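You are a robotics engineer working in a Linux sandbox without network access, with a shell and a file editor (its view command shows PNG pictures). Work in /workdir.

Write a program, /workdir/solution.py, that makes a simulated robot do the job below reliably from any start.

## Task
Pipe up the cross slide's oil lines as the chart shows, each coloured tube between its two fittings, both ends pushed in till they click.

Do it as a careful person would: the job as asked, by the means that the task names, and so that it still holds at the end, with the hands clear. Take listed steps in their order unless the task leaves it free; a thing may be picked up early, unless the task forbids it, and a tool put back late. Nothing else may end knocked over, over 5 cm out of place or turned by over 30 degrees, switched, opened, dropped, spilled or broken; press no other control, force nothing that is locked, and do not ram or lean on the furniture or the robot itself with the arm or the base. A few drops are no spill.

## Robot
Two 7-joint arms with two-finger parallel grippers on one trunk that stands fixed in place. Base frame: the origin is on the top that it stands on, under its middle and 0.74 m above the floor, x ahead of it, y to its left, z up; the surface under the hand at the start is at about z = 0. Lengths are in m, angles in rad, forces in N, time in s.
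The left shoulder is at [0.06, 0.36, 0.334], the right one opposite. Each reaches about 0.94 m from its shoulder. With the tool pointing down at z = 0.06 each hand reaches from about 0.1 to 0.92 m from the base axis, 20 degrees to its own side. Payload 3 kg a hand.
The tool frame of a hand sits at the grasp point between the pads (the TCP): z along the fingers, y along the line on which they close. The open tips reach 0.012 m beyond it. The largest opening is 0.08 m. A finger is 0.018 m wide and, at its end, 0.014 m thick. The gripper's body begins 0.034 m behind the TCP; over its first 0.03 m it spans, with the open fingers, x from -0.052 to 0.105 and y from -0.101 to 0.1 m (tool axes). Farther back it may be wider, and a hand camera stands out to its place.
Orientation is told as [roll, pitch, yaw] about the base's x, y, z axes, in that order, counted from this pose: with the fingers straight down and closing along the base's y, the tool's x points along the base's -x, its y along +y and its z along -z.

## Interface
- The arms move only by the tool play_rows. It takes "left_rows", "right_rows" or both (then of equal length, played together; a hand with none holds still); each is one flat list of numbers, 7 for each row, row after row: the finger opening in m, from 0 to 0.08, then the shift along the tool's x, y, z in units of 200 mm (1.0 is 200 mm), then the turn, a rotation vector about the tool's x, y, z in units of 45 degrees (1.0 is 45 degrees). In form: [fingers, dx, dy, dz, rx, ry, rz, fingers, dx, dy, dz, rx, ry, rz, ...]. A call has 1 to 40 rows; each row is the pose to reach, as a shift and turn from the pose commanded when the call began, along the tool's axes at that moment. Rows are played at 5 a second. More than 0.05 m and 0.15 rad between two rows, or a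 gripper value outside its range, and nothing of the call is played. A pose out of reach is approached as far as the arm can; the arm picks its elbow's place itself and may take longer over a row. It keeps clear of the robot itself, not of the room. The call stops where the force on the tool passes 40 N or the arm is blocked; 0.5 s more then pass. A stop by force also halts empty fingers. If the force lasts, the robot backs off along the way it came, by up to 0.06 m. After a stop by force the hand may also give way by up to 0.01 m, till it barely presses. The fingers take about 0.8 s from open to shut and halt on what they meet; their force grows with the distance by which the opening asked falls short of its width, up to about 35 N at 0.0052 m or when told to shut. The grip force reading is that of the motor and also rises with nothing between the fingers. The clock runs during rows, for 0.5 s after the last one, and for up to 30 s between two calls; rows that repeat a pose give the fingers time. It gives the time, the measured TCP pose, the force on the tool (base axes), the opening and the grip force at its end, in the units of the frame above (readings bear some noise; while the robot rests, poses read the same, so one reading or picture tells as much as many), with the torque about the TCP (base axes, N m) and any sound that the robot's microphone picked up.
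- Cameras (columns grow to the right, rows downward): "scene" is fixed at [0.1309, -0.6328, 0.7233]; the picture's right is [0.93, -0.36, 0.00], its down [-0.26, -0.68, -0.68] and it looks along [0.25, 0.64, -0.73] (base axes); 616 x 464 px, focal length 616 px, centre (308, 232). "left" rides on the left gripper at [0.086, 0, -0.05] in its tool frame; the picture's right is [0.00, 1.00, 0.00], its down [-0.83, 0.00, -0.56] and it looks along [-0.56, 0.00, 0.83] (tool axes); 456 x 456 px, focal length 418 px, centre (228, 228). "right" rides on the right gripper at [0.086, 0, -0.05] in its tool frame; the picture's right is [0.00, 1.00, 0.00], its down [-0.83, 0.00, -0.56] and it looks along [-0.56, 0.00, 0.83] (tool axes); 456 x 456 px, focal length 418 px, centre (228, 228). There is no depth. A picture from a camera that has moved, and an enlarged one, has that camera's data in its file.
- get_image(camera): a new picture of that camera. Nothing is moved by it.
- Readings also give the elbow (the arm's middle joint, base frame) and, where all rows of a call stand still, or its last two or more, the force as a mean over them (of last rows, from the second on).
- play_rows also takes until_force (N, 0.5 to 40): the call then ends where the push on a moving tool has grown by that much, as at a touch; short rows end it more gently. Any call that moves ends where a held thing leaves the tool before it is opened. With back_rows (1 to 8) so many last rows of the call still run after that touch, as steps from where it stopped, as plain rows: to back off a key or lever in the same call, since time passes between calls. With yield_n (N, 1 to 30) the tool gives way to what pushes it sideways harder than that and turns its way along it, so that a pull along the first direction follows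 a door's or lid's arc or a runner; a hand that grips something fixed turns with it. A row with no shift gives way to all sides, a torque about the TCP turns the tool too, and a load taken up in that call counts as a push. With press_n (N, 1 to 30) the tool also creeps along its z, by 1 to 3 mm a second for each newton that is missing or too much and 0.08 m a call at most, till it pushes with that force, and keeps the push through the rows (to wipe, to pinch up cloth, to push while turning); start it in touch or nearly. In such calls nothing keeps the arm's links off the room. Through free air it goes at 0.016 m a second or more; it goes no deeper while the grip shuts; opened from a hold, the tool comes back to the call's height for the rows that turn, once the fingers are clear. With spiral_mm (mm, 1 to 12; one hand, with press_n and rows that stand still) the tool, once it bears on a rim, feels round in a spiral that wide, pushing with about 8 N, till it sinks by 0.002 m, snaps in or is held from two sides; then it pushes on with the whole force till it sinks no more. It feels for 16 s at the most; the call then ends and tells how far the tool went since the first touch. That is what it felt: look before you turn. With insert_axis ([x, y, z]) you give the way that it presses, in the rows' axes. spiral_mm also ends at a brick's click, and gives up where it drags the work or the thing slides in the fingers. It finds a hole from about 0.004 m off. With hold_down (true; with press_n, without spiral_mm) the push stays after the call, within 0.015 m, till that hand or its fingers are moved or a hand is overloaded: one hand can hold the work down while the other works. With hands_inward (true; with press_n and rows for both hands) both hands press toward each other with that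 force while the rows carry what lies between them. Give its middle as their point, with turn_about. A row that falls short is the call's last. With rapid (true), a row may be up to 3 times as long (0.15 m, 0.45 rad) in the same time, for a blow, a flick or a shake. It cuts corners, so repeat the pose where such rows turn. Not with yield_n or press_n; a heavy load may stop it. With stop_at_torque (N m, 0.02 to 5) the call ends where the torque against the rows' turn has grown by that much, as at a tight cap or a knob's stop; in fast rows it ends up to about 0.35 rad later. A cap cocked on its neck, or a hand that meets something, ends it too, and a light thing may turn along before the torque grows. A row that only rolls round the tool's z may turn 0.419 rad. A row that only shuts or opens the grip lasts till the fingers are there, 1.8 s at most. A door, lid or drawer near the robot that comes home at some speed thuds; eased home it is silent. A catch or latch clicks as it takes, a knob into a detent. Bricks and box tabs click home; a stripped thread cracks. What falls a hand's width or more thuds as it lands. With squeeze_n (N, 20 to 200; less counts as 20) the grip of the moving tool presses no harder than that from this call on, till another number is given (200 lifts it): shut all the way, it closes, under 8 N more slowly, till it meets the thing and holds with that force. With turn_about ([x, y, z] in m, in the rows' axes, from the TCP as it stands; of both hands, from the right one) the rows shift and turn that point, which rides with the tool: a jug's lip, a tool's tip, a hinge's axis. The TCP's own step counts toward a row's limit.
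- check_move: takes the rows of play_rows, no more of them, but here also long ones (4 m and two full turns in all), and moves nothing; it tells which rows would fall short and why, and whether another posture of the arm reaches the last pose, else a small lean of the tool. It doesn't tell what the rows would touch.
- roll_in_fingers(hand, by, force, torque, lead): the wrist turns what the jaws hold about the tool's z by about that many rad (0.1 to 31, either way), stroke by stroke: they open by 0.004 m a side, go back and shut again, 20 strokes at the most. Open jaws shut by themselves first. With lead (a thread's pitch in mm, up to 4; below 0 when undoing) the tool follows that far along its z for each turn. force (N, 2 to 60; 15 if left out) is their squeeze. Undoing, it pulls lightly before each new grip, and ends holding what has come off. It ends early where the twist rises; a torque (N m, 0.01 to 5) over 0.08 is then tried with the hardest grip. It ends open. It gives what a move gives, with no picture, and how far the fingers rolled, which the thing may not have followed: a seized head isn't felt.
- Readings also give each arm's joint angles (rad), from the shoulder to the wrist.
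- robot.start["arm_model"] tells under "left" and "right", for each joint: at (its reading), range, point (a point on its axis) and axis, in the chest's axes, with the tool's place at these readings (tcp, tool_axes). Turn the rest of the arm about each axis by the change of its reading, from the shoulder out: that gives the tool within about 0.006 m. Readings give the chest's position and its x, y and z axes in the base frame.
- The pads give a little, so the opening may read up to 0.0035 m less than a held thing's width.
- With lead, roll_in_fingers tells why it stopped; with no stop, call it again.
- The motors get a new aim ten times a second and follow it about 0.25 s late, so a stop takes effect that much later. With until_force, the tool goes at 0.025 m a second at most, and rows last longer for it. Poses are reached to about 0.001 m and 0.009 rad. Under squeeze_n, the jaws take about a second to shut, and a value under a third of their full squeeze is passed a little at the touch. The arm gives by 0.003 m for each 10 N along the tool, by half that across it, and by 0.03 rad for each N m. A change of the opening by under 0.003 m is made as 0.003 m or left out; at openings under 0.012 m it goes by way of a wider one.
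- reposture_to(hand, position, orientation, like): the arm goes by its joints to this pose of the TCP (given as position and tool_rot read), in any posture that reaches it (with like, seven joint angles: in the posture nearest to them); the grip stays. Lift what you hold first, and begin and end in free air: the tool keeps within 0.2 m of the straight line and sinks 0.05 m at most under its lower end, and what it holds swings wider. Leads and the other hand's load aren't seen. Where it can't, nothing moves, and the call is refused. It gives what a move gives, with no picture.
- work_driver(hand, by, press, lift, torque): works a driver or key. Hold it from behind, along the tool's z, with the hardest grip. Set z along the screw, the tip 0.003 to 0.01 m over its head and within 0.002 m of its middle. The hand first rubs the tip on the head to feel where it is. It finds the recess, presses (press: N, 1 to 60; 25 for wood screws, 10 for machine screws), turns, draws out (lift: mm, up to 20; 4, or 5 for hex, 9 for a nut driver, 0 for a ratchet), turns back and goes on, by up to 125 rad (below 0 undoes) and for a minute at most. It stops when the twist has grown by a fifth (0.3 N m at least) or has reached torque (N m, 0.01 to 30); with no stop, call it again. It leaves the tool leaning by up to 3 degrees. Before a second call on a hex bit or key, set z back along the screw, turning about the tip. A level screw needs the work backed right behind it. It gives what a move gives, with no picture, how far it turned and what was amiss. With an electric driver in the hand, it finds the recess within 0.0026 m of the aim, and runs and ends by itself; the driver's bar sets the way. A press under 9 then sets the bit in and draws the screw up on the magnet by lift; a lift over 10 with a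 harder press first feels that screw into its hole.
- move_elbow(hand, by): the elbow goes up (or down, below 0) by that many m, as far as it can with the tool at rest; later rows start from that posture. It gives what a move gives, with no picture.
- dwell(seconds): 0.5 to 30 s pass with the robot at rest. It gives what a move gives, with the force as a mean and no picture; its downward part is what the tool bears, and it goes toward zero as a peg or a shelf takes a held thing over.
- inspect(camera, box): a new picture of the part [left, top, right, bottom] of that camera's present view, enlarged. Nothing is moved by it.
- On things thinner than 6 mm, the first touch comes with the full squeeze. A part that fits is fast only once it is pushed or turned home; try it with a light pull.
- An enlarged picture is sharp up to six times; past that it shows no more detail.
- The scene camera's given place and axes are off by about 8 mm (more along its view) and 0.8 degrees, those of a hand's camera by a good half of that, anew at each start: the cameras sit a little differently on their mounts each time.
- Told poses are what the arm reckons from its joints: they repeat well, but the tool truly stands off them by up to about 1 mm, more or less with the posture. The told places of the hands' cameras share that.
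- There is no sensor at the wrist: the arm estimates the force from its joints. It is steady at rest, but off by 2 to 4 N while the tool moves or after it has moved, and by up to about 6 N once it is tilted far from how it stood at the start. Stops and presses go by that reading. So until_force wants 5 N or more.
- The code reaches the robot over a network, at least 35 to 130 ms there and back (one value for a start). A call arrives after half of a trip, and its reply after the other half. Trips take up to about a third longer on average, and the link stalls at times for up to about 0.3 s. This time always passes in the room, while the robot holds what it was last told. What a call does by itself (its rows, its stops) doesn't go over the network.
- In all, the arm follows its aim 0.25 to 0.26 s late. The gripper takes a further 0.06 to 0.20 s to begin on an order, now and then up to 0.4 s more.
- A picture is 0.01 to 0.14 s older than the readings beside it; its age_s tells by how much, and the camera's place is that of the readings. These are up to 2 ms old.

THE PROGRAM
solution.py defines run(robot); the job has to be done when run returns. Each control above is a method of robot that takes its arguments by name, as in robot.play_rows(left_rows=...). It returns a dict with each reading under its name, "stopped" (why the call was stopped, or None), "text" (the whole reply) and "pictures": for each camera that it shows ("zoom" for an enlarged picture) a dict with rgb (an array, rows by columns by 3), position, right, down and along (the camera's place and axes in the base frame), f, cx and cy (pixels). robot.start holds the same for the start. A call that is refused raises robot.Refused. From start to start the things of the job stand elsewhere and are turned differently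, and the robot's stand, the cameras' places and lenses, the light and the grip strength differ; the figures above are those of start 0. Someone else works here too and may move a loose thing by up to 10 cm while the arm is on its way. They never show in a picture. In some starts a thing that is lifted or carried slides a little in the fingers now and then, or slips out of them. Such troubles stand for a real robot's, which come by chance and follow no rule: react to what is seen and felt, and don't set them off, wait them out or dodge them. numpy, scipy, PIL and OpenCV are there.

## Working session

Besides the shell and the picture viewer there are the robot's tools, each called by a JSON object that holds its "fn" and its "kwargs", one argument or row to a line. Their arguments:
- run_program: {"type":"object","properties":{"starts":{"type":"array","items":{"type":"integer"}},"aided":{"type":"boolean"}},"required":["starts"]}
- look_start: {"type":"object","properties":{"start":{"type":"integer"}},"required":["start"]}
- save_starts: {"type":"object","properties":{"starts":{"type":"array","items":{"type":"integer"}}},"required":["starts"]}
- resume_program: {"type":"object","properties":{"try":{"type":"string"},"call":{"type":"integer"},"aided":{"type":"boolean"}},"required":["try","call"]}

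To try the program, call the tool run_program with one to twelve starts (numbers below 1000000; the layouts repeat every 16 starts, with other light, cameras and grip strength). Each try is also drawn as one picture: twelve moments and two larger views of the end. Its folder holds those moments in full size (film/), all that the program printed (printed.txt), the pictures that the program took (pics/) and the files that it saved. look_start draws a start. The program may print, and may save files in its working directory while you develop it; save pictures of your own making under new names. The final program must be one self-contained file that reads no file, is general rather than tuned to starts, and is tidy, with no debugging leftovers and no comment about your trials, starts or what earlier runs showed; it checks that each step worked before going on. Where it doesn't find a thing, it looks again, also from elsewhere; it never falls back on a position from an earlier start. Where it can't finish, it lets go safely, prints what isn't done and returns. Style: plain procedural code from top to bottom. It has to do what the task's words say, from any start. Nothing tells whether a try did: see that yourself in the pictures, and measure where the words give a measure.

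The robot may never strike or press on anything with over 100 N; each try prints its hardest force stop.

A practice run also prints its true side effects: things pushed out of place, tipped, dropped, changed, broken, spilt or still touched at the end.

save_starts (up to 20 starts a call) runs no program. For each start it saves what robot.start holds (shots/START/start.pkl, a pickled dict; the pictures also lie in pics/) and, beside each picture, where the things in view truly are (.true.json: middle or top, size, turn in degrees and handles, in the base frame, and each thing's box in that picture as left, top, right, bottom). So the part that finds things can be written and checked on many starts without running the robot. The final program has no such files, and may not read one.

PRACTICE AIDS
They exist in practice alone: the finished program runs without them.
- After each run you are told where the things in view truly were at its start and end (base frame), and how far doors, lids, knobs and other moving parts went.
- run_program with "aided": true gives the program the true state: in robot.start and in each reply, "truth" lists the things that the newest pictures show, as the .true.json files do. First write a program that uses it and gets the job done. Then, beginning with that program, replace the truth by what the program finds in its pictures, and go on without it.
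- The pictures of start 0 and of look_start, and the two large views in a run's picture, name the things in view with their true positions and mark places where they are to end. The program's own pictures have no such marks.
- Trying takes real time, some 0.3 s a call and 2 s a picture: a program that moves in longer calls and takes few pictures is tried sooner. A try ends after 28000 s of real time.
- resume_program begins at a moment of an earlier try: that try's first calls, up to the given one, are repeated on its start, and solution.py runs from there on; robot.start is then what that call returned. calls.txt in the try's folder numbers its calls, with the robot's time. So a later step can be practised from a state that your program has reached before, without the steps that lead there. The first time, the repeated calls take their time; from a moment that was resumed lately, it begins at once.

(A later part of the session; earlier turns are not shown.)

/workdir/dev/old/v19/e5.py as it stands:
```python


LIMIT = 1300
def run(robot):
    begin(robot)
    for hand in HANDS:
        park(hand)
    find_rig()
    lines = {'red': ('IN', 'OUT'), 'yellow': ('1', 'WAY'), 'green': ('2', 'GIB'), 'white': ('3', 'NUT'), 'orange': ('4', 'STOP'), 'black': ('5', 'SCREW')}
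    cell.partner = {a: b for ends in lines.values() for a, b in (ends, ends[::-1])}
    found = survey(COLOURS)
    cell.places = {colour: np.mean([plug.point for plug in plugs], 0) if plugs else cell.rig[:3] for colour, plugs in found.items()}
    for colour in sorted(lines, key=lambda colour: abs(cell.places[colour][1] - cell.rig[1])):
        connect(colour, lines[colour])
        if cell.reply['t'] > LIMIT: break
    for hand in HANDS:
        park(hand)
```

```bash
cd /workdir/dev; cat part2.py; cat chart.py
```

```text
# ---------------------------------------------------------------- room for the hand

# The hand as boxes in its tool frame: x from and to, half of y, z from and to.
HAND_BOXES = (
    (-0.009, 0.009, 0.027, -0.015, 0.010), (-0.010, 0.010, 0.040, -0.036, -0.015),
    (-0.021, 0.021, 0.102, -0.065, -0.036), (-0.031, 0.031, 0.102, -0.125, -0.065),
    (-0.052, -0.020, 0.020, -0.083, -0.048), (0.075, 0.109, 0.013, -0.084, -0.051),
    (0.030, 0.088, 0.008, -0.100, -0.072), (-0.050, 0.050, 0.050, -0.200, -0.113),
    (-0.090, 0.090, 0.090, -0.260, -0.180),
)
HAND_POINTS = np.concatenate([
    np.stack(np.meshgrid(*(np.linspace(a, b, int((b - a) / 0.01) + 2) for a, b in ((x0, x1), (-y, y), (z0, z1)))), -1).reshape(-1, 3)
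    for x0, x1, y, z0, z1 in HAND_BOXES])

# Upright solids: middle x and y, half sizes in x and y, a radius round that, and the top.
RIG_SOLIDS = (
    (-0.007, 0.0, 0.019, 0.122, 0.0, 0.026), (0.0, 0.0, 0.012, 0.146, 0.0, 0.008),
    (0.145, -0.055, 0.058, 0.118, 0.0, 0.042), (0.155, -0.180, 0.012, 0.012, 0.0, 0.033),
    (0.136, 0.134, 0.054, 0.034, 0.0, 0.032), (0.156, 0.135, 0.0, 0.0, 0.030, 0.094),
    (0.156, 0.135, 0.0, 0.0, 0.013, 0.123), (0.15, 0.80, 0.25, 0.20, 0.0, 0.05),
)
ROBOT_SOLIDS = ((0.0, 0.0, 0.0, 0.0, 0.06, 0.6), (0.06, 0.36, 0.0, 0.0, 0.075, 0.4), (0.06, -0.36, 0.0, 0.0, 0.075, 0.4))
CHART_LEAN = np.radians(35)


def solid_distance(points, solids):
    nearest = np.full(len(points), np.inf)
    for x, y, half_x, half_y, radius, top in solids:
        beyond = np.abs(points[:, :2] - (x, y)) - (half_x, half_y)
        sideways = np.linalg.norm(np.maximum(beyond, 0), axis=1) + np.minimum(beyond.max(1), 0) - radius
        nearest = np.minimum(nearest, np.maximum(sideways, points[:, 2] - top))
    return nearest


def in_rig_frame(points):
    return Rotation.from_rotvec([0, 0, -cell.rig[3]]).apply(points - cell.rig[:3])


def clearance(points, but=None):
    """How far the points stay from the rig, its plugs, the chart and the robot's stand."""
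    local = in_rig_frame(points)
    fittings = [(x, y, 0, 0, 0.009, z + 0.03 * (name in cell.seated)) for name, (x, y, z) in FITTINGS.items() if name != but]
    to_chart = (0.205 - local[:, 0]) * np.cos(CHART_LEAN) + local[:, 2] * np.sin(CHART_LEAN)
    to_chart = np.maximum.reduce([to_chart, local[:, 2] - 0.27, np.abs(local[:, 1] + 0.04) - 0.28])
    return min(solid_distance(local, [*RIG_SOLIDS, *fittings]).min(), solid_distance(points, ROBOT_SOLIDS).min(), to_chart.min())


def hand_clearance(pose, but=None):
    return clearance(HAND_POINTS @ axes_of(pose).T + pose[:3], but)


# ---------------------------------------------------------------- finding plugs
# A plug is a steel stem, a coloured hexagon and a brass cone. Its point is the middle of the
# hexagon, its yaw that of a hand whose camera stands over the stem.

COLOURS = ('red', 'yellow', 'green', 'white', 'orange', 'black')
HUES = {'red': (-20, 11), 'orange': (14, 33), 'yellow': (37, 62), 'green': (95, 165), 'brass': (30, 62)}
AXIS_HEIGHT = 0.006


def ahead(yaw):
    return np.array([-np.cos(yaw), -np.sin(yaw), 0.0])


def tints(rgb, grey):
    """How much each pixel looks like each material, next to the grey of the bench."""
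    rgb = (rgb / grey).astype(np.float32)
    hue, saturation, value = cv2.split(cv2.cvtColor(rgb, cv2.COLOR_RGB2HSV))
    hue = (hue + 60) % 360 - 60
    light, chroma = rgb.mean(2), saturation * value
    vivid, plain = ramp(saturation, 0.15, 0.5) * ramp(chroma, 0.1, 0.5), ramp(saturation, 0.45, 0.25)
    maps = {name: vivid * ramp(hue, low - 3, low + 1) * ramp(hue, high + 3, high - 1) for name, (low, high) in HUES.items()}
    maps['white'] = plain * ramp(light, 1.1, 1.8)
    maps['black'] = ramp(chroma, 0.45, 0.2) * -2.2 * np.log(np.clip(light, 0.45, 1.6))
    maps['steel'] = plain * ramp(light, 0.9, 1.8)
    return maps


def contrast(tint, inner, outer):
    return np.clip(cv2.filter2D(tint, -1, inner / inner.sum() - outer / outer.sum()), 0, 1)


def plug_score(maps, colour, along, side, soft):
    """At each pixel, how well both flanks of the hexagon, the cone and the stem stand out."""
    def stands_out(material, middle, half, radius, inner_part, outer_part):
        outside = np.maximum(np.abs(along - middle) - half, np.abs(side) - radius)
        inner = ramp(outside, soft, -soft)
        return contrast(maps[material], inner * inner_part, (ramp(outside, 3 + soft, 3 - soft) - inner) * outer_part)

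    flanks = [stands_out(colour, 0, 11, 6.7, ramp(sign * side, 2.5, 3.5), ramp(sign * side, 2.5, 3.5)) for sign in (1, -1)]
    free = ramp(np.abs(along), 11, 12)
    cone = stands_out('brass', -15, 4, 7.75 + along / 4, 1, free * (ramp(np.abs(side), 2, 3) if colour == 'yellow' else 1))
    stem = stands_out('steel', 15.7, 4.7, 2.5, 1, free)
    return (flanks[0] * flanks[1] * np.minimum(*flanks) * cone * (0.12 + 0.88 * stem)) ** 0.2


def tube_score(maps, colour, along, side, soft):
    """At each pixel, how well a straight stretch of tube stands out from both its sides."""
    halves = [ramp(np.abs(along - middle), 9 + soft, 9 - soft) for middle in (-9, 9)]
    core, flanks = ramp(np.abs(side), 1.8 + soft, 1.8 - soft), [ramp(np.abs(side - middle), 2, 1) for middle in (-5.5, 5.5)]
    return np.sqrt(np.min([contrast(maps[colour], half * core, half * flank) for half in halves for flank in flanks], 0))


def finds_in(picture, colour, score, centre, half, step, yaws):
    """The plugs, or stretches of tube, of a colour that lie on the bench round a place, the best first."""
    grid = level_grid(centre, half, step, AXIS_HEIGHT)
    rgb, pixels = colours_at(picture, grid), project(picture, grid)
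    shown = ((pixels > 0) & (pixels < picture['rgb'].shape[0])).all(-1)
    if not shown.any():
        return []
    rgb[~shown] = grey = np.median(rgb[shown], 0)
    maps = tints(rgb, grey)
    things = np.max([maps[name] for name in COLOURS], 0)
    stencil = level_grid((0, 0), round(0.026 / step) * step, step, 0.0) * 1000
    scores = np.array([score(maps, colour, stencil @ ahead(yaw), stencil @ ahead(yaw + np.pi / 2), 500 * step) for yaw in yaws])
    best = scores.max(0) * ndimage.minimum_filter(shown, int(0.024 / step), mode='constant')
    finds = []
    for i, j in np.argwhere((best == ndimage.maximum_filter(best, int(0.025 / step))) & (best > 0.33)):
        point, yaw = grid[i, j], yaws[scores[:, i, j].argmax()]
        along, side = (grid - point) @ ahead(yaw), (grid - point) @ ahead(yaw + np.pi / 2)
        beside = (np.abs(along - 0.002) < 0.02) & (np.abs(np.abs(side) - 0.019) < 0.01)
        finds.append(SimpleNamespace(colour=colour, point=point, yaw=yaw, is_plug=score is plug_score,
                                     score=float(best[i, j]), clutter=float(things[beside].mean())))
    return sorted(finds, key=lambda find: -find.score)


def in_plain_view(picture, point):
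    """Whether no part of the rig stands at this point or before it."""
    sight = (picture['eye'] - point) / (picture['eye'][2] - point[2])
    return clearance(point + np.arange(0, 0.13, 0.005)[:, None] * sight) > 0.002


# ---------------------------------------------------------------- the chart
# Each row names a source, shows a bar in the tube's colour and names the fitting that it goes to.
# Places on the chart are counted in lengths of a bar, from the right end of a bar.

SOURCES = ('OUT', '1', '2', '3', '4', '5')
TARGETS = ('IN', 'WAY', 'GIB', 'NUT', 'STOP', 'SCREW')
ROW_PITCH = 0.282


def bars_in(picture):
    """The pixels at the left and right ends of the chart's vivid bars, from the top down."""
    maps = tints(picture['rgb'], np.median(picture['rgb'][130:330, 130:330], (0, 1)))
    bars = []
    for colour in ('red', 'yellow', 'green', 'orange'):
        solid = ndimage.binary_opening(maps[colour] > 0.4, np.ones((3, 15)))
        for outline in cv2.findContours(solid.astype(np.uint8), cv2.RETR_EXTERNAL, cv2.CHAIN_APPROX_NONE)[0]:
            box = cv2.minAreaRect(outline)
            if max(box[1]) > max(70, 9 * min(box[1])) and cv2.contourArea(outline) > 0.6 * np.prod(box[1]):
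                corners = cv2.boxPoints(box)
                bars.append(corners[np.argsort(-corners[:, 0])].reshape(2, 2, 2).mean(1))
    return np.array(sorted(bars, key=lambda bar: -bar[0, 1]))


def glyphs(ink):
    """A word cut to its outline and brought to one size, and how wide it was for its height."""
    rows, columns = np.nonzero(ink > 0.5)
    word = ink[rows.min():rows.max() + 1, columns.min():columns.max() + 1].astype(np.float32)
    shape = cv2.GaussianBlur(cv2.resize(word, (60, 20), interpolation=cv2.INTER_AREA), (0, 0), 1.3)
    return (shape - shape.mean()) / np.linalg.norm(shape - shape.mean()), word.shape[1] / word.shape[0]


def likeness(ink, word):
    if (ink > 0.5).sum() < 30:
        return 0.0
    printed = cv2.putText(np.zeros((90, 400), np.uint8), word, (10, 70), cv2.FONT_HERSHEY_SIMPLEX, 2, 1, 7)
    (seen, seen_width), (known, known_width) = glyphs(ink), glyphs(printed)
    return (seen * known).sum() - 0.5 * abs(np.log(seen_width / known_width))


def lines_in(picture, bars):
    """What the chart in this picture says: the two fittings of each colour; None if it is unclear."""
    pitch = ROW_PITCH * np.linalg.norm(bars[:, 0] - bars[:, 1], axis=1).mean()
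    numbers = np.r_[0, np.cumsum(np.round(np.linalg.norm(np.diff(bars.mean(1), axis=0), axis=1) / pitch))]
    if numbers[-1] > 5 or len(set(numbers)) < len(numbers):
        return None
    places = np.array([(end, number * ROW_PITCH) for number in numbers for end in (-1.0, 0.0)])
    to_pixels = cv2.findHomography(places, bars.reshape(-1, 2))[0]

    def patch(row, left, right, top, bottom):
        grid = np.stack(np.meshgrid(np.arange(left, right, 0.005), row * ROW_PITCH + np.arange(top, bottom, 0.005)), -1)
        pixels = cv2.perspectiveTransform(grid, to_pixels).astype(np.float32)
        return cv2.remap(picture['rgb'], pixels, None, cv2.INTER_LINEAR, borderMode=cv2.BORDER_REPLICATE)

    def bar_tints(row):
        maps = tints(patch(row, -0.9, -0.1, -0.015, 0.015), np.median(patch(row, -1.09, -1.03, -0.15, 0.03), (0, 1)))
        return [np.clip(np.median(maps[colour]), 0, 1) for colour in COLOURS]

    def word_ink(row):
        light = patch(row, 0.05, 1.04, -0.195, 0.045).mean(2)
        return ramp(light / np.percentile(light, 75), 0.8, 0.4)

    tables = {first: np.array([bar_tints(first + row) for row in range(6)]) for first in range(int(numbers[-1]) - 5, 1)}
    first = max(tables, key=lambda first: tables[first][linear_sum_assignment(-tables[first])].sum())
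    colours = linear_sum_assignment(-tables[first])[1]
    matches = np.array([[likeness(word_ink(first + row), word) for word in TARGETS] for row in range(6)])
    rows, words = linear_sum_assignment(-matches)
    cell.chart_debug = (np.round(tables[first][rows, colours], 2), np.round(matches, 2), [word_ink(first + row) for row in range(6)])  #DBG
    if matches[rows, words].min() < 0.2:
        return None
    return {COLOURS[colour]: (source, TARGETS[word]) for colour, source, word in zip(colours, SOURCES, words)}


def read_chart():
    """Bring the chart to the middle of a picture and read it; None if that fails from every place."""
    for distance, aside in ((0.42, -0.06), (0.46, -0.16), (0.46, 0.06), (0.50, -0.06)):
        for _ in range(3):
            hand = cell.busy or 'right'
            fly(hand, eased(hand, view_pose(placed((0.30, aside, 0.13), cell.rig), distance, 0.0, -0.3)))
            picture = shoot(hand)
            bars = bars_in(picture)
            keep('chart', pic=small(picture))  #DBG
            if len(bars) != 4:
                break
            off_middle = bars[:, 1, 0].mean() - 220
            if abs(off_middle) < 40:
                lines = lines_in(picture, bars)
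                if lines:
                    return lines
                break
            aside += off_middle * distance / picture['f']
    return None
```

```bash
cd /workdir/dev; sed -n 1,235p part3.py
```

```text
SURVEY_ASIDES = (-0.42, -0.14, 0.14, 0.42)


def in_field(picture, points):
    """Whether a picture shows these points, clear of the open fingers."""
    column, row = np.moveaxis(project(picture, points), -1, 0)
    aside = np.abs(column - 228)
    return (aside < 228) & (row > 0) & (row < np.where(aside < 130, 456, 345))


def note_clutter(picture, but):
    """Remember where anything lies on the bench but the tube of one colour."""
    grid = level_grid(picture['eye'], 0.24, 0.002, 0.003)
    rgb = colours_at(picture, grid)
    around = cv2.medianBlur(rgb.astype(np.uint8), 11)
    odd = ndimage.binary_opening(np.abs(rgb - around).max(2) > 0.3 * around.mean(2), np.ones((1, 2)))
    if but:
        odd &= ndimage.maximum_filter(tints(rgb, np.median(rgb, (0, 1)))[but], 9) < 0.4
    cell.clutter = np.r_[cell.clutter[~in_field(picture, cell.clutter)], grid[odd & in_field(picture, grid)]]


def look_down(x, y, yaw=0.0, colour=None):
    """A picture from straight above a place, taken by the nearer hand."""
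    hand = cell.busy if cell.busy and abs(y) < 0.2 else HANDS[int(y < 0)]
    cell.opening[hand] = 0.08
    fly(hand, eased(hand, view_pose((max(x, 0.2), y, 0), 0.45, yaw)))
    picture = shoot(hand)
    note_clutter(picture, colour)
    keep('look', pic=small(picture), colour=colour, clutter=cell.clutter)  #DBG
    return picture


def on_bench(picture, colour, score=plug_score):
    finds = finds_in(picture, colour, score, picture['eye'], 0.24, 0.00125, np.radians(np.arange(0, 360, 12)))
    finds = [find for find in finds if in_field(picture, find.point) and in_plain_view(picture, find.point)]
    log('see', colour, score.__name__, [(np.round(p.point[:2], 3).tolist(), round(float(np.degrees(wrap(p.yaw)))), round(p.score, 2), round(p.clutter, 2)) for p in finds[:4]])  #DBG
    return finds


def survey():
    """Where on the bench the best plug of each colour lies."""
    way = -1 if cell.busy == 'left' else 1
    pictures = [look_down(0.30, cell.rig[1] + way * aside) for aside in SURVEY_ASIDES]
    plugs = sorted((plug for picture in pictures for colour in COLOURS for plug in on_bench(picture, colour)), key=lambda plug: plug.score)
    return {colour: cell.rig[:3] for colour in COLOURS} | {plug.colour: plug.point for plug in plugs}


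def enlarged(hand, point, half):
    """A picture of what lies within `half` of a point."""
    pose, axes = cell.pose[hand], axes_of(cell.pose[hand])
    seen = (point - pose[:3]) @ axes - CAMERA_PLACE
    depth = seen @ CAMERA_AHEAD
    size = int(np.clip(418 * half / depth, 38, 228))
    middle = 228 + 418 * np.array([seen[1], seen @ np.cross(CAMERA_AHEAD, [0, 1, 0])]) / depth
    column, row = np.clip(middle, size, 456 - size).astype(int).tolist()
    return shoot(hand, [column - size, row - size, column + size, row + size])


def study(hand, plug):
    """A plug's exact place from right above it, or None if it isn't there."""
    views = [view_pose(plug.point, height) for height in (0.24, 0.30, 0.36)]
    cell.opening[hand] = 0.08
    fly(hand, eased(hand, next((view for view in views if hand_clearance(view) > 0.03), views[-1])))
    picture = enlarged(hand, plug.point, 0.05)
    yaws = plug.yaw + np.radians(np.arange(-30, 31, 2))
    plugs = finds_in(picture, plug.colour, plug_score, plug.point, 0.045, 0.0005, yaws)
    plugs = [near for near in plugs if np.linalg.norm(near.point - plug.point) < 0.015]
    keep('study', pic=small(picture), plugs=plugs, plug=plug)  #DBG
    log('study', [(p.colour, np.round(p.point[:2], 4).tolist(), round(float(np.degrees(wrap(p.yaw)))), round(p.score, 2), round(p.clutter, 2)) for p in plugs], [(t['centre'], (t['yaw'] + 90)) for t in cell.reply.get('truth', []) if t['name'] == plug.colour + ' tube end'])  #DBG
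    return plugs[0] if plugs else None


# ---------------------------------------------------------------- picking up and laying down

# A grasp: how far before the hexagon's middle, the tilt, the turn from the plug's own yaw, and a cost.
# A giving grasp leaves the other hand room to take the plug over; the rest serve to shift it.
Grasp = namedtuple('Grasp', 'forward tilt turn cost')
GIVING_GRASPS = (Grasp(0.0125, 0.0, 0.0, 0.0), Grasp(0.0105, 0.25, 0.0, 0.5))
SHIFTING_GRASPS = tuple(Grasp(-0.002, tilt, flip + skew, 1.4 + 0.5 * tilt + 0.15 * flip + 0.7 * abs(skew))
                        for tilt, flip, skew in product((0.0, 0.35, 0.7), (0.0, np.pi), (0.0, -0.35, 0.35, -0.7, 0.7)))
PICK_OPENING = 0.026
FRONT_IN_TAKER = np.array([0.0, 0.0, 0.022])
HANGING_LENGTH, HANGING_OFFSET = 0.30, 0.035


def grasp_pose(hand, find, grasp):
    point = find.point + grasp.forward * ahead(find.yaw)
    point[2] = 0.0114 * np.cos(grasp.tilt) + 0.009 * np.sin(grasp.tilt) + (0.002 if find.is_plug else 0.0005)
    return pose_at(point, wrist_yaw(hand, point, find.yaw + grasp.turn), grasp.tilt)


def extra_opening(grasp):
    return 0.02 * abs(np.sin(grasp.turn))


def low_margin(hand, pose, rise=0.02):
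    """The margin of reach at a pose and on the way down to it."""
    return min(reach_margin(hand, pose), reach_margin(hand, raised(pose, rise)))


def givers_for(fitting):
    """The hands whose partner can bring a plug to this fitting."""
    return [hand for hand in HANDS if low_margin(OTHER[hand], seating_pose(fitting, 0.0, 0.0), 0.04) > 0]


def choose_grasp(finds, fitting):
    """The cheapest find, hand and grasp for which there is room and reach, or None."""
    options, givers = [], givers_for(fitting)
    for find, hand in product(finds, HANDS):
        failed = [(who, how) for point, who, how in cell.failures if np.linalg.norm(find.point - point) < 0.02]
        for grasp in GIVING_GRASPS * (find.is_plug and hand in givers) + SHIFTING_GRASPS:
            margin = low_margin(hand, grasp_pose(hand, find, grasp))
            cost = grasp.cost + 2 * find.clutter - 2 * find.score + 50 * max(0.015 - margin, 0) + 0.5 * len(failed)
            if margin > 0 and len(failed) < 3 and (hand, grasp) not in failed:
                options.append((cost + 0.7 * sum(who == hand for who, _ in failed), find, hand, grasp))
    for _, find, hand, grasp in sorted(options, key=lambda option: option[0]):
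        pose = grasp_pose(hand, find, grasp)
        if all(hand_clearance(near) > 0.002 + extra_opening(grasp) / 2 for near in (pose, eased(hand, raised(pose, 0.04)))):
            log('grasp', hand, np.round(grasp, 3), pose[:5], 'room', hand_clearance(pose), 'reach', low_margin(hand, pose))  #DBG
            return find, hand, grasp
    return None


def holding(hand, grasp=None):
    """Whether the fingers are shut on a plug; with a shifting grasp, on any part of a tube."""
    return 0.001 < width(hand) < 0.025 if grasp in SHIFTING_GRASPS else 0.010 < width(hand) < 0.0145


def let_go(hand):
    set_fingers(hand, PICK_OPENING)
    here = cell.pose[hand]
    move(hand, raised(here, 0.025), speed=0.1)
    travel(hand, eased(hand, raised(here, 0.14)), speed=0.15)


def pick(hand, find, grasp):
    """Take a find and lift it; give the place of the hexagon's front in the hand, or None."""
    if find.is_plug:
        find = study(hand, find)
        if find is None:
            return None
    else:
        fly(hand, eased(hand, view_pose(find.point, 0.36)))
    here, pose = cell.pose[hand], grasp_pose(hand, find, grasp)
    near, over = (eased(hand, raised(pose, by)) for by in (0.04, 0.11))
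    height = max(here[2], over[2]) + 0.07 * (hand_clearance(near) < 0.06)
    turning = [pose_at((*here[:2], height), here[3]), pose_at((*over[:2], height), pose[3])]
    way = way_through(hand, [*turning, over, near]) + [raised(pose, 0.018)]
    cell.opening[hand] = PICK_OPENING + extra_opening(grasp)
    if not reachable(hand, way + [pose]):
        return None
    if move(hand, *way, speed=0.15):
        move(hand, pose, speed=0.03, until_force=9)
    if np.linalg.norm(cell.pose[hand][:3] - pose[:3]) < 0.005:
        set_fingers(hand, 0.0)
        front = (find.point + 0.011 * ahead(find.yaw) - cell.pose[hand][:3]) @ axes_of(cell.pose[hand])
        if holding(hand, grasp):
            move(hand, raised(pose, 0.018), near, over, speed=0.12)
            if holding(hand, grasp):
                return front
    let_go(hand)
    return None


def laying_pose(hand, spot, grasp):
    """The pose that lays a plug on a spot; with no grasp, the plug stands on end in the fingers."""
    if grasp is None:
        return pose_at(spot.point + (0, 0, 0.008), wrist_yaw(hand, spot.point, spot.yaw + np.pi), -0.45, FRONT_IN_TAKER)
    aligned = grasp._replace(tilt=0.0, turn=np.pi * round(grasp.turn / np.pi))
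    return raised(grasp_pose(hand, spot, aligned), 0.002 + 0.022 * np.sin(grasp.tilt))


def hanging_pose(hand, spot, fitting):
    """The pose from which the far end of a hanging tube touches down just beyond a spot."""
    point = spot.point + 0.06 * ahead(spot.yaw) + (0, 0, HANGING_LENGTH)
    middle = wrist_middle(hand, point)
    yaw = 0.0 if fitting == 'OUT' else np.clip(np.clip(wrap(spot.yaw), -1.0, 1.0), middle - 2.4, middle + 2.4)
    return pose_at(point - HANGING_OFFSET * ahead(yaw), yaw, lean_at(fitting))


def free_spot(origin, distances, turns, fitting, carrier, carrying, spare):
    """A clear place round `origin` at which a plug is easy to pick up for this fitting.

    The carrier must reach the pose `carrying(spot)`; `spare` is how much room the place should have.
    """
    clutter, options = cKDTree(cell.clutter), []
    for way, distance, turn in product(np.radians(np.arange(-180, 180, 8)), distances, turns):
        spot = SimpleNamespace(point=np.r_[origin[:2], AXIS_HEIGHT] + distance * ahead(way), yaw=way + turn, is_plug=True)
        lane = spot.point + np.arange(-0.06, spare + 0.011, 0.02)[:, None] * ahead(spot.yaw)
        room = min(clearance(lane), 0.50 - np.abs(lane[:, 1] - cell.rig[1]).max(), lane[:, 0].min() - 0.06, spare)
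        reach, giver = max((low_margin(hand, grasp_pose(hand, spot, GIVING_GRASPS[0])), hand) for hand in givers_for(fitting))
        merit = min(clutter.query(lane)[0].min(), 0.05) + room + 5 * min(room, 0) + min(reach, spare) + 3 * min(reach, 0.005)
        merit += 5 * min(low_margin(carrier, carrying(spot)), 0.005) - 0.1 * abs(distance - distances[0]) - 0.015 * abs(turn)
        spot.why = np.round([reach, low_margin(carrier, carrying(spot)), clutter.query(lane)[0].min(), room, distance, turn], 3).tolist()  #DBG
        options.append((merit, grasp_pose(giver, spot, GIVING_GRASPS[0]), spot))
    options = sorted(options, key=lambda option: -option[0])[:40]
    spot = max(options, key=lambda option: option[0] + 2 * min(hand_clearance(option[1]), 0.03))[2]
    log('spot', spot.point[:2], round(float(np.degrees(wrap(spot.yaw)))), spot.why)  #DBG
    return spot


def put_down(hand, grasp, origin, distances, fitting):
    """Lay what the hand holds on a free spot round `origin`; give that place."""
    spot = free_spot(origin, distances, (0.0, -0.6, 0.6), fitting, hand, lambda spot: laying_pose(hand, spot, grasp), 0.03)
    here, pose = cell.pose[hand], laying_pose(hand, spot, grasp)
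    while hand_clearance(pose) < 0.005:
        pose = raised(pose, 0.005)
    upright = [pose_at((*end[:2], max(here[2], 0.16)), end[3]) for end in (here, pose)]
    if travel(hand, *upright, eased(hand, raised(pose, 0.04)), speed=0.15) and move(hand, raised(pose, 0.015), speed=0.08):
        move(hand, pose, speed=0.03, until_force=7)
    let_go(hand)
    snap('put')  #DBG
    return spot.point


def lay_out(hand, fitting):
    """With the tube hanging from an upright plug, trail its far end onto the bench; give that place and the hand's yaw."""
    top = fitting_top(fitting)
    spot = free_spot(top, (0.25,), (0.0,), cell.partner[fitting], hand, lambda spot: hanging_pose(hand, spot, fitting), 0.07)
    start = hanging_pose(hand, spot, fitting)
    travel(hand, eased(hand, raised(start, 0.1)), eased(hand, raised(start, 0.03)), speed=0.15)
    snap('hang')  #DBG
    touched = start - np.r_[0.06 * ahead(spot.yaw), 0, 0, 0]
    travel(hand, start, raised(touched, -0.05), eased(hand, seating_pose(fitting, start[3], 0.09)), speed=0.1)
    snap('laid')  #DBG
    return spot.point, start[3]


# ---------------------------------------------------------------- from hand to hand
# A plug that was picked off the bench lies across the fingers. The other hand takes it from behind,
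# with its fingers crosswise to the first one's, so that the two grips line it up in both directions.

GIVING_TILT, TAKING_ROLL = np.radians(-47), np.radians(50)
```

```bash
cd /workdir/dev; sed -n 236,460p part3.py; cat e5.py; cat seat.py; cat t16.py
```

```text
def hand_over(giver, front, place, lean):
    """Pass the plug to the other hand, which leans so on it; tell whether that hand holds it."""
    taker, side = OTHER[giver], SIDE[giver]

    def giving(back=0.0):
        return pose_at(place, -side * np.pi / 2, GIVING_TILT, front + (-0.4 * back, 0, back))

    def taking(aside=0.0, back=0.0):
        return pose_at(place, 0.0, lean, FRONT_IN_TAKER + (aside, 0, back), side * TAKING_ROLL)

    here, level = cell.pose[giver], place[2] + 0.03
    lifted = pose_at((*here[:2], max(level - 0.06, here[2])), here[3])
    if not (travel(giver, lifted, pose_at((*place[:2], level), giving()[3]), giving(), speed=0.2) and holding(giver)):
        return False
    cell.opening[taker] = 0.04
    near = travel(taker, raised(taking(0.05, 0.16), 0.05), taking(0.05, 0.06)) and move(taker, taking(0.05), taking(), speed=0.07)
    keep('fromQ', pic=small(shoot(taker, [108, 170, 348, 410])))  #DBG
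    if near:
        set_fingers(taker, 0.0)
    if not (near and 0.010 < width(taker) < 0.016):
        set_fingers(taker, 0.04)
        move(taker, taking(0.05), taking(0.05, 0.10), speed=0.1)
        park(taker)
        return False
    set_fingers(giver, PICK_OPENING)
    move(giver, giving(0.08), speed=0.12)
    park(giver)
    cell.busy = taker
    return holding(taker)


# ---------------------------------------------------------------- pushing in

TIP_IN_TAKER = 0.010
OILER_LEAN = np.radians(-20)


def fitting_top(name):
    return placed(FITTINGS[name], cell.rig)


def lean_at(fitting):
    return OILER_LEAN if fitting == 'OUT' else 0.0


def seating_pose(fitting, yaw, height):
    """The pose that holds a plug upright with its tip so high over a fitting."""
    return pose_at(fitting_top(fitting) + (0, 0, height + TIP_IN_TAKER), yaw, lean_at(fitting), FRONT_IN_TAKER)


def press(hand, fitting, yaw):
    """From just over a fitting, push the held plug in; tell whether it clicked."""
    move(hand, seating_pose(fitting, yaw, -0.004), speed=0.012, until_force=6)
    heard = cell.reply['text']
    touch = (cell.pose[hand] - seating_pose(fitting, yaw, 0))[2]  #DBG
    down = axes_of(cell.pose[hand]).T @ (0, 0, -1)
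    note(cell.robot.play_rows(**{hand + '_rows': [0.0] * 35}, press_n=22, spiral_mm=4, insert_axis=down.tolist()))
    cell.calls += 1  #DBG
    log('PRESS', fitting, round(touch * 1000, 1), [l.replace('tool went since the first touch', '')[:60] for l in cell.reply['text'].split('\n') if not l.startswith(('left_', 'right_', 'chest', 't:', 'truth')) and 'allow' not in l and 'it sank and' not in l], np.round((cell.pose[hand] - seating_pose(fitting, yaw, -0.01))[:3] * 1000, 1), width(hand))  #DBG
    return 'heard: snap' in heard + cell.reply['text']


def sweep(hand, fitting, yaw, radius):
    """Circle outward with the plug's tip, to shove aside a tube that lies across the fitting."""
    middle = seating_pose(fitting, yaw, 0.002)
    circle = []
    for angle in np.arange(0, 4 * np.pi, np.pi / 6):
        pose = middle + np.r_[radius * min(angle / (2 * np.pi), 1) * ahead(angle), 0, 0, 0]
        while hand_clearance(pose, fitting) < 0.002 and np.linalg.norm(pose - middle) > 0.002:
            pose = middle + 0.8 * (pose - middle)
        circle.append(pose)
    move(hand, middle, *circle, raised(middle, 0.004), speed=0.05)


def push_in(hand, fitting, yaw):
    """Bring the held plug to a fitting and seat it; tell whether it clicked."""
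    over = eased(hand, seating_pose(fitting, yaw, 0.10))
    if not (travel(hand, over, speed=0.15) and move(hand, seating_pose(fitting, yaw, 0.04), seating_pose(fitting, yaw, 0.007), speed=0.08)):
        return False
    for radius in (0.0, 0.018, 0.028):
        if radius:
            sweep(hand, fitting, yaw, radius)
        if not holding(hand):
            break
        keep('hover', pic=small(shoot(hand, [128, 240, 328, 440])), pose=cell.pose[hand], fitting=fitting)  #DBG
        if press(hand, fitting, yaw):
            let_go(hand)
            snap('seated')  #DBG
            return True
        keep('failed', pic=small(shoot(hand, [128, 240, 328, 440])), pose=cell.pose[hand], fitting=fitting)  #DBG
        move(hand, raised(cell.pose[hand], seating_pose(fitting, yaw, 0.006)[2] - cell.pose[hand][2]), speed=0.04)
    move(hand, raised(cell.pose[hand], 0.03), over, speed=0.1)
    return False


def pull_out(fitting):
    """Take a seated plug out again and lift the tube clear; give the hand that holds it, or None."""
    seat = cell.seated[fitting]
    hand, yaw = seat.hand, seat.yaw
    cell.opening[hand] = PICK_OPENING
    if fly(hand, eased(hand, seating_pose(fitting, yaw, 0.10))) and move(hand, seating_pose(fitting, yaw, 0.03), speed=0.08):
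        move(hand, seating_pose(fitting, yaw, -TIP_IN_TAKER), speed=0.03, until_force=15)
        set_fingers(hand, 0.0)
    if not 0.010 < width(hand) < 0.018:
        let_go(hand)
        return None
    move(hand, seating_pose(fitting, yaw, 0.03), speed=0.04)
    travel(hand, eased(hand, seating_pose(fitting, yaw, 0.38)), speed=0.1)
    del cell.seated[fitting]
    return hand


def plug_share(picture, fitting, colour):
    """How much the place of a seated plug's hexagon shows this colour."""
    top = fitting_top(fitting)
    across = np.cross(top - picture['eye'], (0, 0, 1))
    aside, up = np.meshgrid(np.linspace(-0.004, 0.004, 9), np.linspace(0.002, 0.016, 15))
    points = top + aside[..., None] * across / np.linalg.norm(across) + up[..., None] * (0, 0, 1)
    return np.clip(tints(colours_at(picture, points), np.median(picture['rgb'], (0, 1)))[colour], 0, 1).mean()


def check_seats():
    """Look at the fittings from three sides, and forget the plugs that are no longer in them."""
    hand, pictures = cell.busy or 'right', []
    cell.opening[hand] = 0.08
    for yaw, tilt in ((-0.6, -0.1), (0.0, 0.1), (0.6, -0.1)):
        fly(hand, eased(hand, view_pose(placed((0.07, 0, 0.05), cell.rig), 0.33, yaw, tilt)))
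        pictures.append(shoot(hand))
    keep('check', pics=[small(p) for p in pictures], seated={n: s.colour for n, s in cell.seated.items()}, rig=cell.rig, truth=cell.reply.get('truth'))  #DBG
    log('CHECK', {n: [round(float(plug_share(p, n, s.colour)), 2) for p in pictures] for n, s in cell.seated.items()})  #DBG
    for fitting, seat in list(cell.seated.items()):
        if np.mean([plug_share(picture, fitting, seat.colour) for picture in pictures]) < 0.12:
            del cell.seated[fitting]
    cell.popped = False


# ---------------------------------------------------------------- the job

def find_grasp(colour, fitting, anchor):
    """A way to take a loose plug, or else the tube: first where it should be, then from all round."""
    place, around = cell.places[colour], (fitting_top(anchor)[1] + np.array([-0.2, 0, 0.2]) if anchor else cell.rig[1] + SURVEY_ASIDES)
    views = [(x, y, yaw) for x, yaw in ((0.28, 0.0), (0.42, 0.5)) for y in sorted(around, key=lambda y: abs(y - place[1]))]
    for x, y, yaw in [(*place[:2], 0.0), *views[:3 if anchor else None]]:
        picture = look_down(x, y, yaw, colour)
        plugs = [plug for plug in on_bench(picture, colour) if not anchor or np.linalg.norm(plug.point - fitting_top(anchor)) < 0.36]
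        choice = choose_grasp(plugs[:1 if anchor else 2], fitting)
        if not choice and not anchor:
            stretches = [find for find in on_bench(picture, colour, tube_score) if abs(find.point[1] - cell.rig[1]) < 0.55]
            choice = choose_grasp([find for find in stretches if find.score > 0.5][:20], fitting)
        if choice:
            return choice
    return None


def passing_place(anchor):
    """Where to change hands: high enough for a free tube to hang, or just behind the end that is seated."""
    if anchor is None:
        return np.array([cell.rig[0] - 0.03, 0.0, 0.48])
    x, y, z = fitting_top(anchor)
    y = np.clip(y, -0.08, 0.22)
    return np.array([max(x + 0.05, 0.37 + 0.4 * max(y - 0.1, 0)), y, z + 0.18])


def insert(hand, colour, fitting, anchor):
    """Seat the plug that a hand holds upright; lay it down again if it won't go in."""
    yaw = 0.0
    if anchor is None:
        cell.places[colour], yaw = lay_out(hand, fitting)
    if holding(hand) and push_in(hand, fitting, yaw):
        cell.seated[fitting] = SimpleNamespace(colour=colour, hand=hand, yaw=yaw)
    elif width(hand) > 0.001:
        cell.places[colour] = put_down(hand, None, fitting_top(anchor or fitting), (0.22, 0.18, 0.25), fitting)
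    else:
        let_go(hand)


def fit_end(colour, fitting, anchor):
    """One try at bringing a loose end of a tube into a fitting; `anchor` holds its other end, if any does."""
    choice = find_grasp(colour, fitting, anchor)
    if choice is None:
        cell.failures.clear()
        hand = anchor and pull_out(anchor)
        if hand:
            insert(hand, colour, anchor, None)
        return
    find, giver, grasp = choice
    cell.places[colour] = find.point
    front = pick(giver, find, grasp)
    if front is None:
        cell.failures.append((find.point, giver, grasp))
    elif grasp in SHIFTING_GRASPS:
        distances = (0.22, 0.18, 0.25) if find.is_plug else (0.28, 0.22, 0.34)
        cell.places[colour] = put_down(giver, grasp, fitting_top(anchor) if anchor else find.point, distances, fitting)
    elif hand_over(giver, front, passing_place(anchor), lean_at(fitting)):
        insert(OTHER[giver], colour, fitting, anchor)
    else:
        hand, origin = cell.busy, fitting_top(anchor) if anchor else passing_place(None)
        if width(hand) > 0.001:
            cell.places[colour] = put_down(hand, grasp if hand == giver else None, origin, (0.22, 0.18, 0.25), fitting)
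        else:
            cell.places[colour] = origin
            let_go(hand)


def connect(colour, ends):
    """Seat both ends of a tube, the one at the oiler or else the one at the manifold first."""
    for _ in range(12):
        empty = [name for name in ends if name not in cell.seated]
        if not empty:
            break
        cell.colour = colour; log('=====', colour, empty[0])  #DBG
        fit_end(colour, empty[0], next((name for name in ends if name in cell.seated), None))
        print(colour[0] + empty[0] + '-+'[empty[0] in cell.seated] + str(round(cell.reply['t'])) + 'pop' * cell.popped, end=' ')  #DBG
        if cell.popped:
            check_seats()
        if cell.reply['t'] > LIMIT: return  #DBG


LIMIT = 1400
def run(robot):
    begin(robot)
    for hand in HANDS:
        park(hand)
    log('empty', set_fingers('left', 0.0)); set_fingers('left', 0.08)
    find_rig()
    lines = {'red': ('OUT', 'IN'), 'yellow': ('1', 'WAY'), 'green': ('2', 'GIB'), 'white': ('3', 'NUT'), 'orange': ('4', 'STOP'), 'black': ('5', 'SCREW')}
    print('chart', read_chart() == lines, end=' ')
    cell.partner = {a: b for ends in lines.values() for a, b in (ends, ends[::-1])}
    cell.places = survey()
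    for n, colour in enumerate(sorted(lines, key=lambda colour: abs(cell.places[colour][1] - cell.rig[1]))):
        connect(colour, lines[colour])
        if n % 2: check_seats()
        if cell.reply['t'] > LIMIT: break
    for hand in HANDS:
        park(hand)
    print('DONE', len(cell.seated))
from s2 import *
import s2

def plug_edges(spin):
    """Short pieces of the edges of an upright plug, as pairs of ends, from the foot of its hexagon."""
    def ring(radius, height, sides, pieces):
        corners = np.array([radius * ahead(spin + 2 * np.pi * corner / sides) + (0, 0, height) for corner in range(sides + 1)])
        return np.concatenate([np.linspace(a, b, pieces + 1) for a, b in zip(corners, corners[1:])]).reshape(sides, pieces + 1, 3)
    foot, head = ring(0.0068, 0.0, 6, 3), ring(0.0068, 0.021, 6, 3)
    lines = [foot, head, ring(0.0046, 0.021, 18, 1), ring(0.003, 0.030, 12, 1), np.linspace(foot[:, 0], head[:, 0], 6, axis=1)]
    return np.concatenate([np.stack([line[:, :-1], line[:, 1:]], 2).reshape(-1, 2, 3) for line in lines])

def edge_fit(picture, top, edges, leans, lifts, blur=0.0003):
    sight = picture['eye'] - top
    scale = picture['f'] / np.linalg.norm(sight)
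    middles = edges.mean(1)
    facing = middles[:, :2] @ sight[:2] / np.linalg.norm(sight[:2]) / np.linalg.norm(middles[:, :2], axis=1)
    shown = (facing > -0.35) | ((np.abs(middles[:, 2] - 0.021) < 1e-4) & (np.linalg.norm(middles[:, :2], axis=1) > 0.0055) & (facing > -0.7))
    edges, middles = edges[shown], middles[shown]
    along = np.diff(project(picture, top + edges), axis=1)[:, 0]
    along /= np.linalg.norm(along, axis=1, keepdims=True)
    if 'slopes' not in picture:
        soft = cv2.GaussianBlur(np.log(picture['rgb'] + 20), (0, 0), max(blur * scale, 0.5))
        picture['slopes'] = [np.gradient(soft, axis=axis) * scale * 0.001 for axis in (1, 0)]
    points = top + middles + leans[:, None, None] * (middles[:, 2:] + 0.005) + lifts[:, None, None] * (0, 0, 1)
    pixels = (project(picture, points.reshape(-1, len(middles), 3)) - 0.5).astype(np.float32)
    right, down = (cv2.remap(slope.astype(np.float32), pixels, None, cv2.INTER_LINEAR) for slope in picture['slopes'])
    across = np.linalg.norm(right * along[:, 1:] - down * along[:, :1], axis=2)
    askew = np.linalg.norm(right * along[:, :1] + down * along[:, 1:], axis=2)
    return ((across - askew) / (across + askew + 0.25)).mean(1).reshape(len(leans), len(lifts))

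LIFTS = np.arange(-0.003, 0.0071, 0.0005)
LEANS = level_grid((0, 0), 0.12, 0.02, 0.0).reshape(-1, 3)
def seat_fit(pictures, top):
    fits = np.array([np.mean([edge_fit(p, top, plug_edges(spin), LEANS, LIFTS) for p in pictures], 0) for spin in np.radians(np.arange(0, 60, 10))])
    i, j, k = np.unravel_index(fits.argmax(), fits.shape)
    return fits.max(), LIFTS[k], LEANS[j][:2], i, fits.max((0, 1))
from ld import *
from seat import *
from multiprocessing import Pool
def job(d):
    out=[]
    L=[e for e in load(d) if e['tag']=='check']
    for e in (L[0],L[-1]):
        cell.rig=e['rig'];P=[fl(p) for p in e['pics']]
        for n in FITTINGS:
            top=fitting_top(n)
            T=[t for t in e['truth'] or [] if 'tube end' in t['name'] and np.linalg.norm(np.array(t['centre'])-top-[0,0,.011])<0.008]
            r=seat_fit(P,top)
            out.append((d[-7:],e['call'],n,e['seated'].get(n),T[0]['centre'][2]-FITTINGS[n][2]-0.010 if T else None,r[0],r[1]))
    return out
if __name__=='__main__':
    R=sum(Pool(2).map(job,sorted(glob.glob(sys.argv[1]))),[])
    pickle.dump(R,open('/tmp/seat.pkl','wb'))
    S=[r for r in R if r[3]]
    for c in COLOURS:
        A=np.array([(r[5],r[6]*1000) for r in S if r[3]==c and (r[4] is None or r[4]<0.0015)])
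        print(c,len(A),'score',np.round(np.percentile(A[:,0],[0,10,50,100]),2),'lift',np.percentile(A[:,1],[0,10,50,90,100]).round(1))
    print([(r[0],r[2],round(r[4]*1000),round(r[5],2),round(r[6]*1000,1)) for r in S if r[4] and r[4]>0.0005])
    print('odd',[(r[0],r[1],r[2],r[3],round(r[5],2),round(r[6]*1000,1)) for r in S if (r[4] is None or r[4]<0.0005) and (r[6]>0.0016 or r[5]<0.15)])
    print('empty',np.percentile([r[5] for r in R if not r[3]],[0,50,90,100]).round(2))
```

View /workdir/dev/m.png

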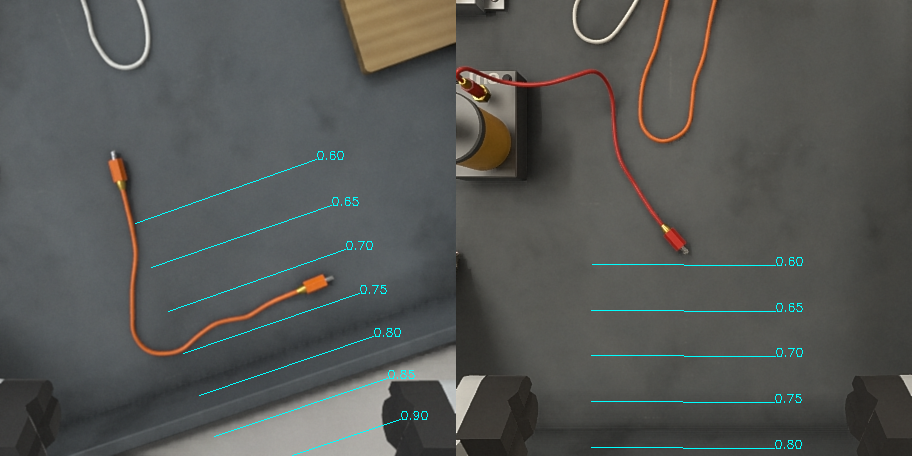

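View /workdir/start0/pics/000_scene.png

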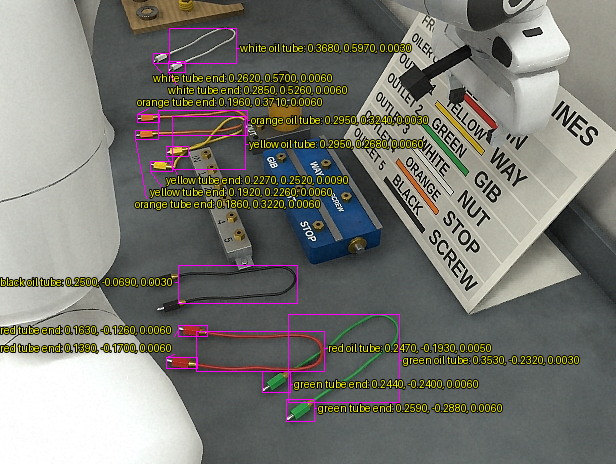

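```bash
cd /workdir; ls; ls runs | tail -20; ls runs/021_start13; cat dev/build.sh dev/lg.sh dev/att.py dev/mkres.py dev/ed.py dev/ld.py dev/r1.py
```

```text
dev
pics
runs
shots
solution.py
start0
019_start4
019_start7
019_start8
020_start1
021_start0
021_start10
021_start11
021_start12
021_start13
021_start14
021_start15
021_start2
021_start3
021_start5
021_start6
021_start9
022_start13
023_start13
024_start13
025_start13
calls.txt
data.pkl
film
film.png
log.txt
pics
printed.txt
solution.py
#!/bin/bash
cd /workdir/dev; cat src.py part2.py chart.py part3.py ${1:-e5.py} > ../solution.py; cp ../solution.py s2.py; python -c "import s2"
#!/bin/bash
# compact log view: drops uneventful moves unless a third argument is given
python3 - "$@" <<'P'
import sys,re
w=int(sys.argv[2]) if len(sys.argv)>2 else 200
for l in open(sys.argv[1]+'/log.txt'):
    m=re.search(r' miss (\[[^\]]*\])',l)
    if m and len(sys.argv)<4:
        e=eval(m.group(1));F=eval(re.search(r' F (\[[^\]]*\])',l).group(1))
        if max(map(abs,e[:3]))<6 and max(map(abs,e[3:]))<50 and 'heard' not in l and 'stopped' not in l and max(map(abs,F))<8: continue
    if ' scene ' in l and len(sys.argv)<4: continue
    l=re.sub(r'(\.[0-9]{3})[0-9]+',r'\1',l.strip()).replace(', ',',').replace('0.','.').replace('np.float64','').replace('the force on the tool changed by as much as until_force','UF')
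    print(l[:w])
P
import sys,re,glob
def short(l): return re.sub(r'(\.[0-9]{3})[0-9]+',r'\1',l.strip()).replace(', ',',').replace('0.','.')
for d in sys.argv[1:]:
    L=open(d+'/log.txt').read().split('\n'); A=[]
    for l in L:
        if '=====' in l: A.append([l])
        elif A: A[-1].append(l)
    print('##',d[-12:])
    for a in A:
        t=' '.join(a)
        ev=[]
        for l in a[1:]:
            if '] grasp ' in l:
                m=re.search(r'grasp (\w+) (\[[^\]]*\]) (\[[^\]]*\])',l); g=eval(m[2]);p=eval(m[3])
                ev.append(f"{m[1][0]}:{'GIVE' if g[0]>0 else 'shift'}({g[1]:.2f},{g[2]:.1f})@{p[0]:.3f},{p[1]:.3f},y{p[3]:.1f}"+('T' if p[2]<0.0122 and g[1]==0 else ''))
            elif '] study []' in l: ev.append('nostudy')
            elif 'UNREACH' in l: ev.append('UNREACH'+('-body' if 'body' in l else ''))
            elif ' fingers 0.0 ' in l: ev.append('w'+l.split()[5][2:5])
            elif ' PRESS ' in l: ev.append('SNAP' if 'snap' in l else 'nosnap')
            elif '] spot ' in l: ev.append('spot'+short(re.search(r'spot (\[[^\]]*\])',l)[1]))
            elif ' CHECK ' in l: ev.append('check')
            elif ' miss ' in l:
                e=eval(re.search(r' miss (\[[^\]]*\])',l)[1]); p=eval(re.search(r' to (\[[^\]]*\])',l)[1])
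                if 'passed its' in l: ev.append('LIMIT40')
                elif 'blocked' in l: ev.append('BLOCKED')
                elif 'as much as' in l:
                    if p[2]<0.03 and e[2]>3: ev.append(f'high{e[2]}')
                elif max(map(abs,e[:3]))>10 or max(map(abs,e[3:]))>100: ev.append('short'+str(e).replace(' ',''))
            if 'heard: pop' in l: ev.append('POP')
            if 'heard: thud' in l: ev.append('THUD')
        s=' '.join(ev)
        if re.fullmatch(r'\w:GIVE\S* w01\d w01\d (spot\S* )?SNAP( check)?',s): continue
        print(a[0].replace('===== ',''),s)
import sys,subprocess
from ld import *
e=[e for e in load('/workdir/runs/'+sys.argv[1]) if e['tag']=='rig'][0]
head=f'''

LIMIT = 99999
def restore(robot, calls):
    begin(robot); cell.calls = calls
    cell.rig = np.array({e['rig'].tolist()})
    cell.mount = {{h: np.array(v) for h, v in { {h: v.tolist() for h, v in e['mount'].items()} }.items()}}
    cell.lines = {{'red': ('OUT', 'IN'), 'yellow': ('1', 'WAY'), 'green': ('2', 'GIB'), 'white': ('3', 'NUT'), 'orange': ('4', 'STOP'), 'black': ('5', 'SCREW')}}
    cell.partner = {{a: b for ends in cell.lines.values() for a, b in (ends, ends[::-1])}}
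    cell.places = {{c: cell.rig[:3] for c in COLOURS}}
def truth(colour, hand):
    r = cell.robot.get_image(camera=hand)
    return [t['centre'] for t in r.get('truth', []) if t['name'] == colour + ' tube end']
'''
open('er.py','w').write(head+open(sys.argv[2]).read())
subprocess.run(['./build.sh','er.py'])
def sub(f,*pairs):
    s=open(f).read()
    for a,b in zip(pairs[::2],pairs[1::2]):
        if isinstance(a,tuple):
            i=s.index(a[0]);j=s.index(a[1],i+1) if a[1] else len(s);s=s[:i]+b+s[j:]
        else:
            assert s.count(a)==1,(s.count(a),a);s=s.replace(a,b)
    open(f,'w').write(s)
import pickle,glob,sys,numpy as np,cv2
sys.path.insert(0,'/workdir/dev')
def load(d):
    out=[]
    with open(d+'/data.pkl','rb') as f:
        while True:
            try: out.append(pickle.load(f))
            except EOFError: return out
def fl(p): return dict(p,rgb=p['rgb'].astype(np.float32))
def save(im,f='/workdir/dev/m.png'): cv2.imwrite(f,np.clip(im,0,255).astype(np.uint8)[...,::-1])
def tile(ims,cols):
    h=max(i.shape[0] for i in ims);w=max(i.shape[1] for i in ims)
    W=np.zeros((h*((len(ims)+cols-1)//cols),w*min(cols,len(ims)),3),np.uint8)
    for k,i in enumerate(ims): W[h*(k//cols):h*(k//cols)+i.shape[0],w*(k%cols):w*(k%cols)+i.shape[1]]=np.clip(i,0,255)
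    return W
def run(robot):
    restore(robot, 327)
    hand, colour, fitting, yaw = 'right', 'orange', '4', 1.0
    cell.opening[hand] = 0.0
    def say(tag):
        print(tag, truth(colour, hand), np.round((cell.pose[hand] - seating_pose(fitting, yaw, -0.01))[2] * 1000, 1), end=' ')
    down = axes_of(cell.pose[hand]).T @ (0, 0, -1)
    note(cell.robot.play_rows(**{hand + '_rows': [0.0] * 35}, press_n=22, spiral_mm=4, insert_axis=down.tolist()))
    set_fingers(hand, PICK_OPENING)
    move(hand, raised(cell.pose[hand], 0.020), speed=0.1)
    set_fingers(hand, 0.07)
    say('up')
    move(hand, raised(cell.pose[hand], 0.06), speed=0.05)
    say('up')
    move(hand, raised(cell.pose[hand], 0.06), speed=0.15)
    say('up')
    # pictures for the depth check
    pics = []
    for yaw, tilt, d in ((-0.6, -0.1, 0.33), (0.0, 0.1, 0.33), (0.6, -0.1, 0.33), (0.9, -0.35, 0.3), (-0.9, -0.35, 0.3)):
        fly(hand, eased(hand, view_pose(placed((0.07, 0, 0.05), cell.rig), d, yaw, tilt)))
        pics.append(small(shoot(hand)))
        pics.append(small(enlarged(hand, fitting_top('4'), 0.03)))
    keep('check', pics=pics, rig=cell.rig)
```

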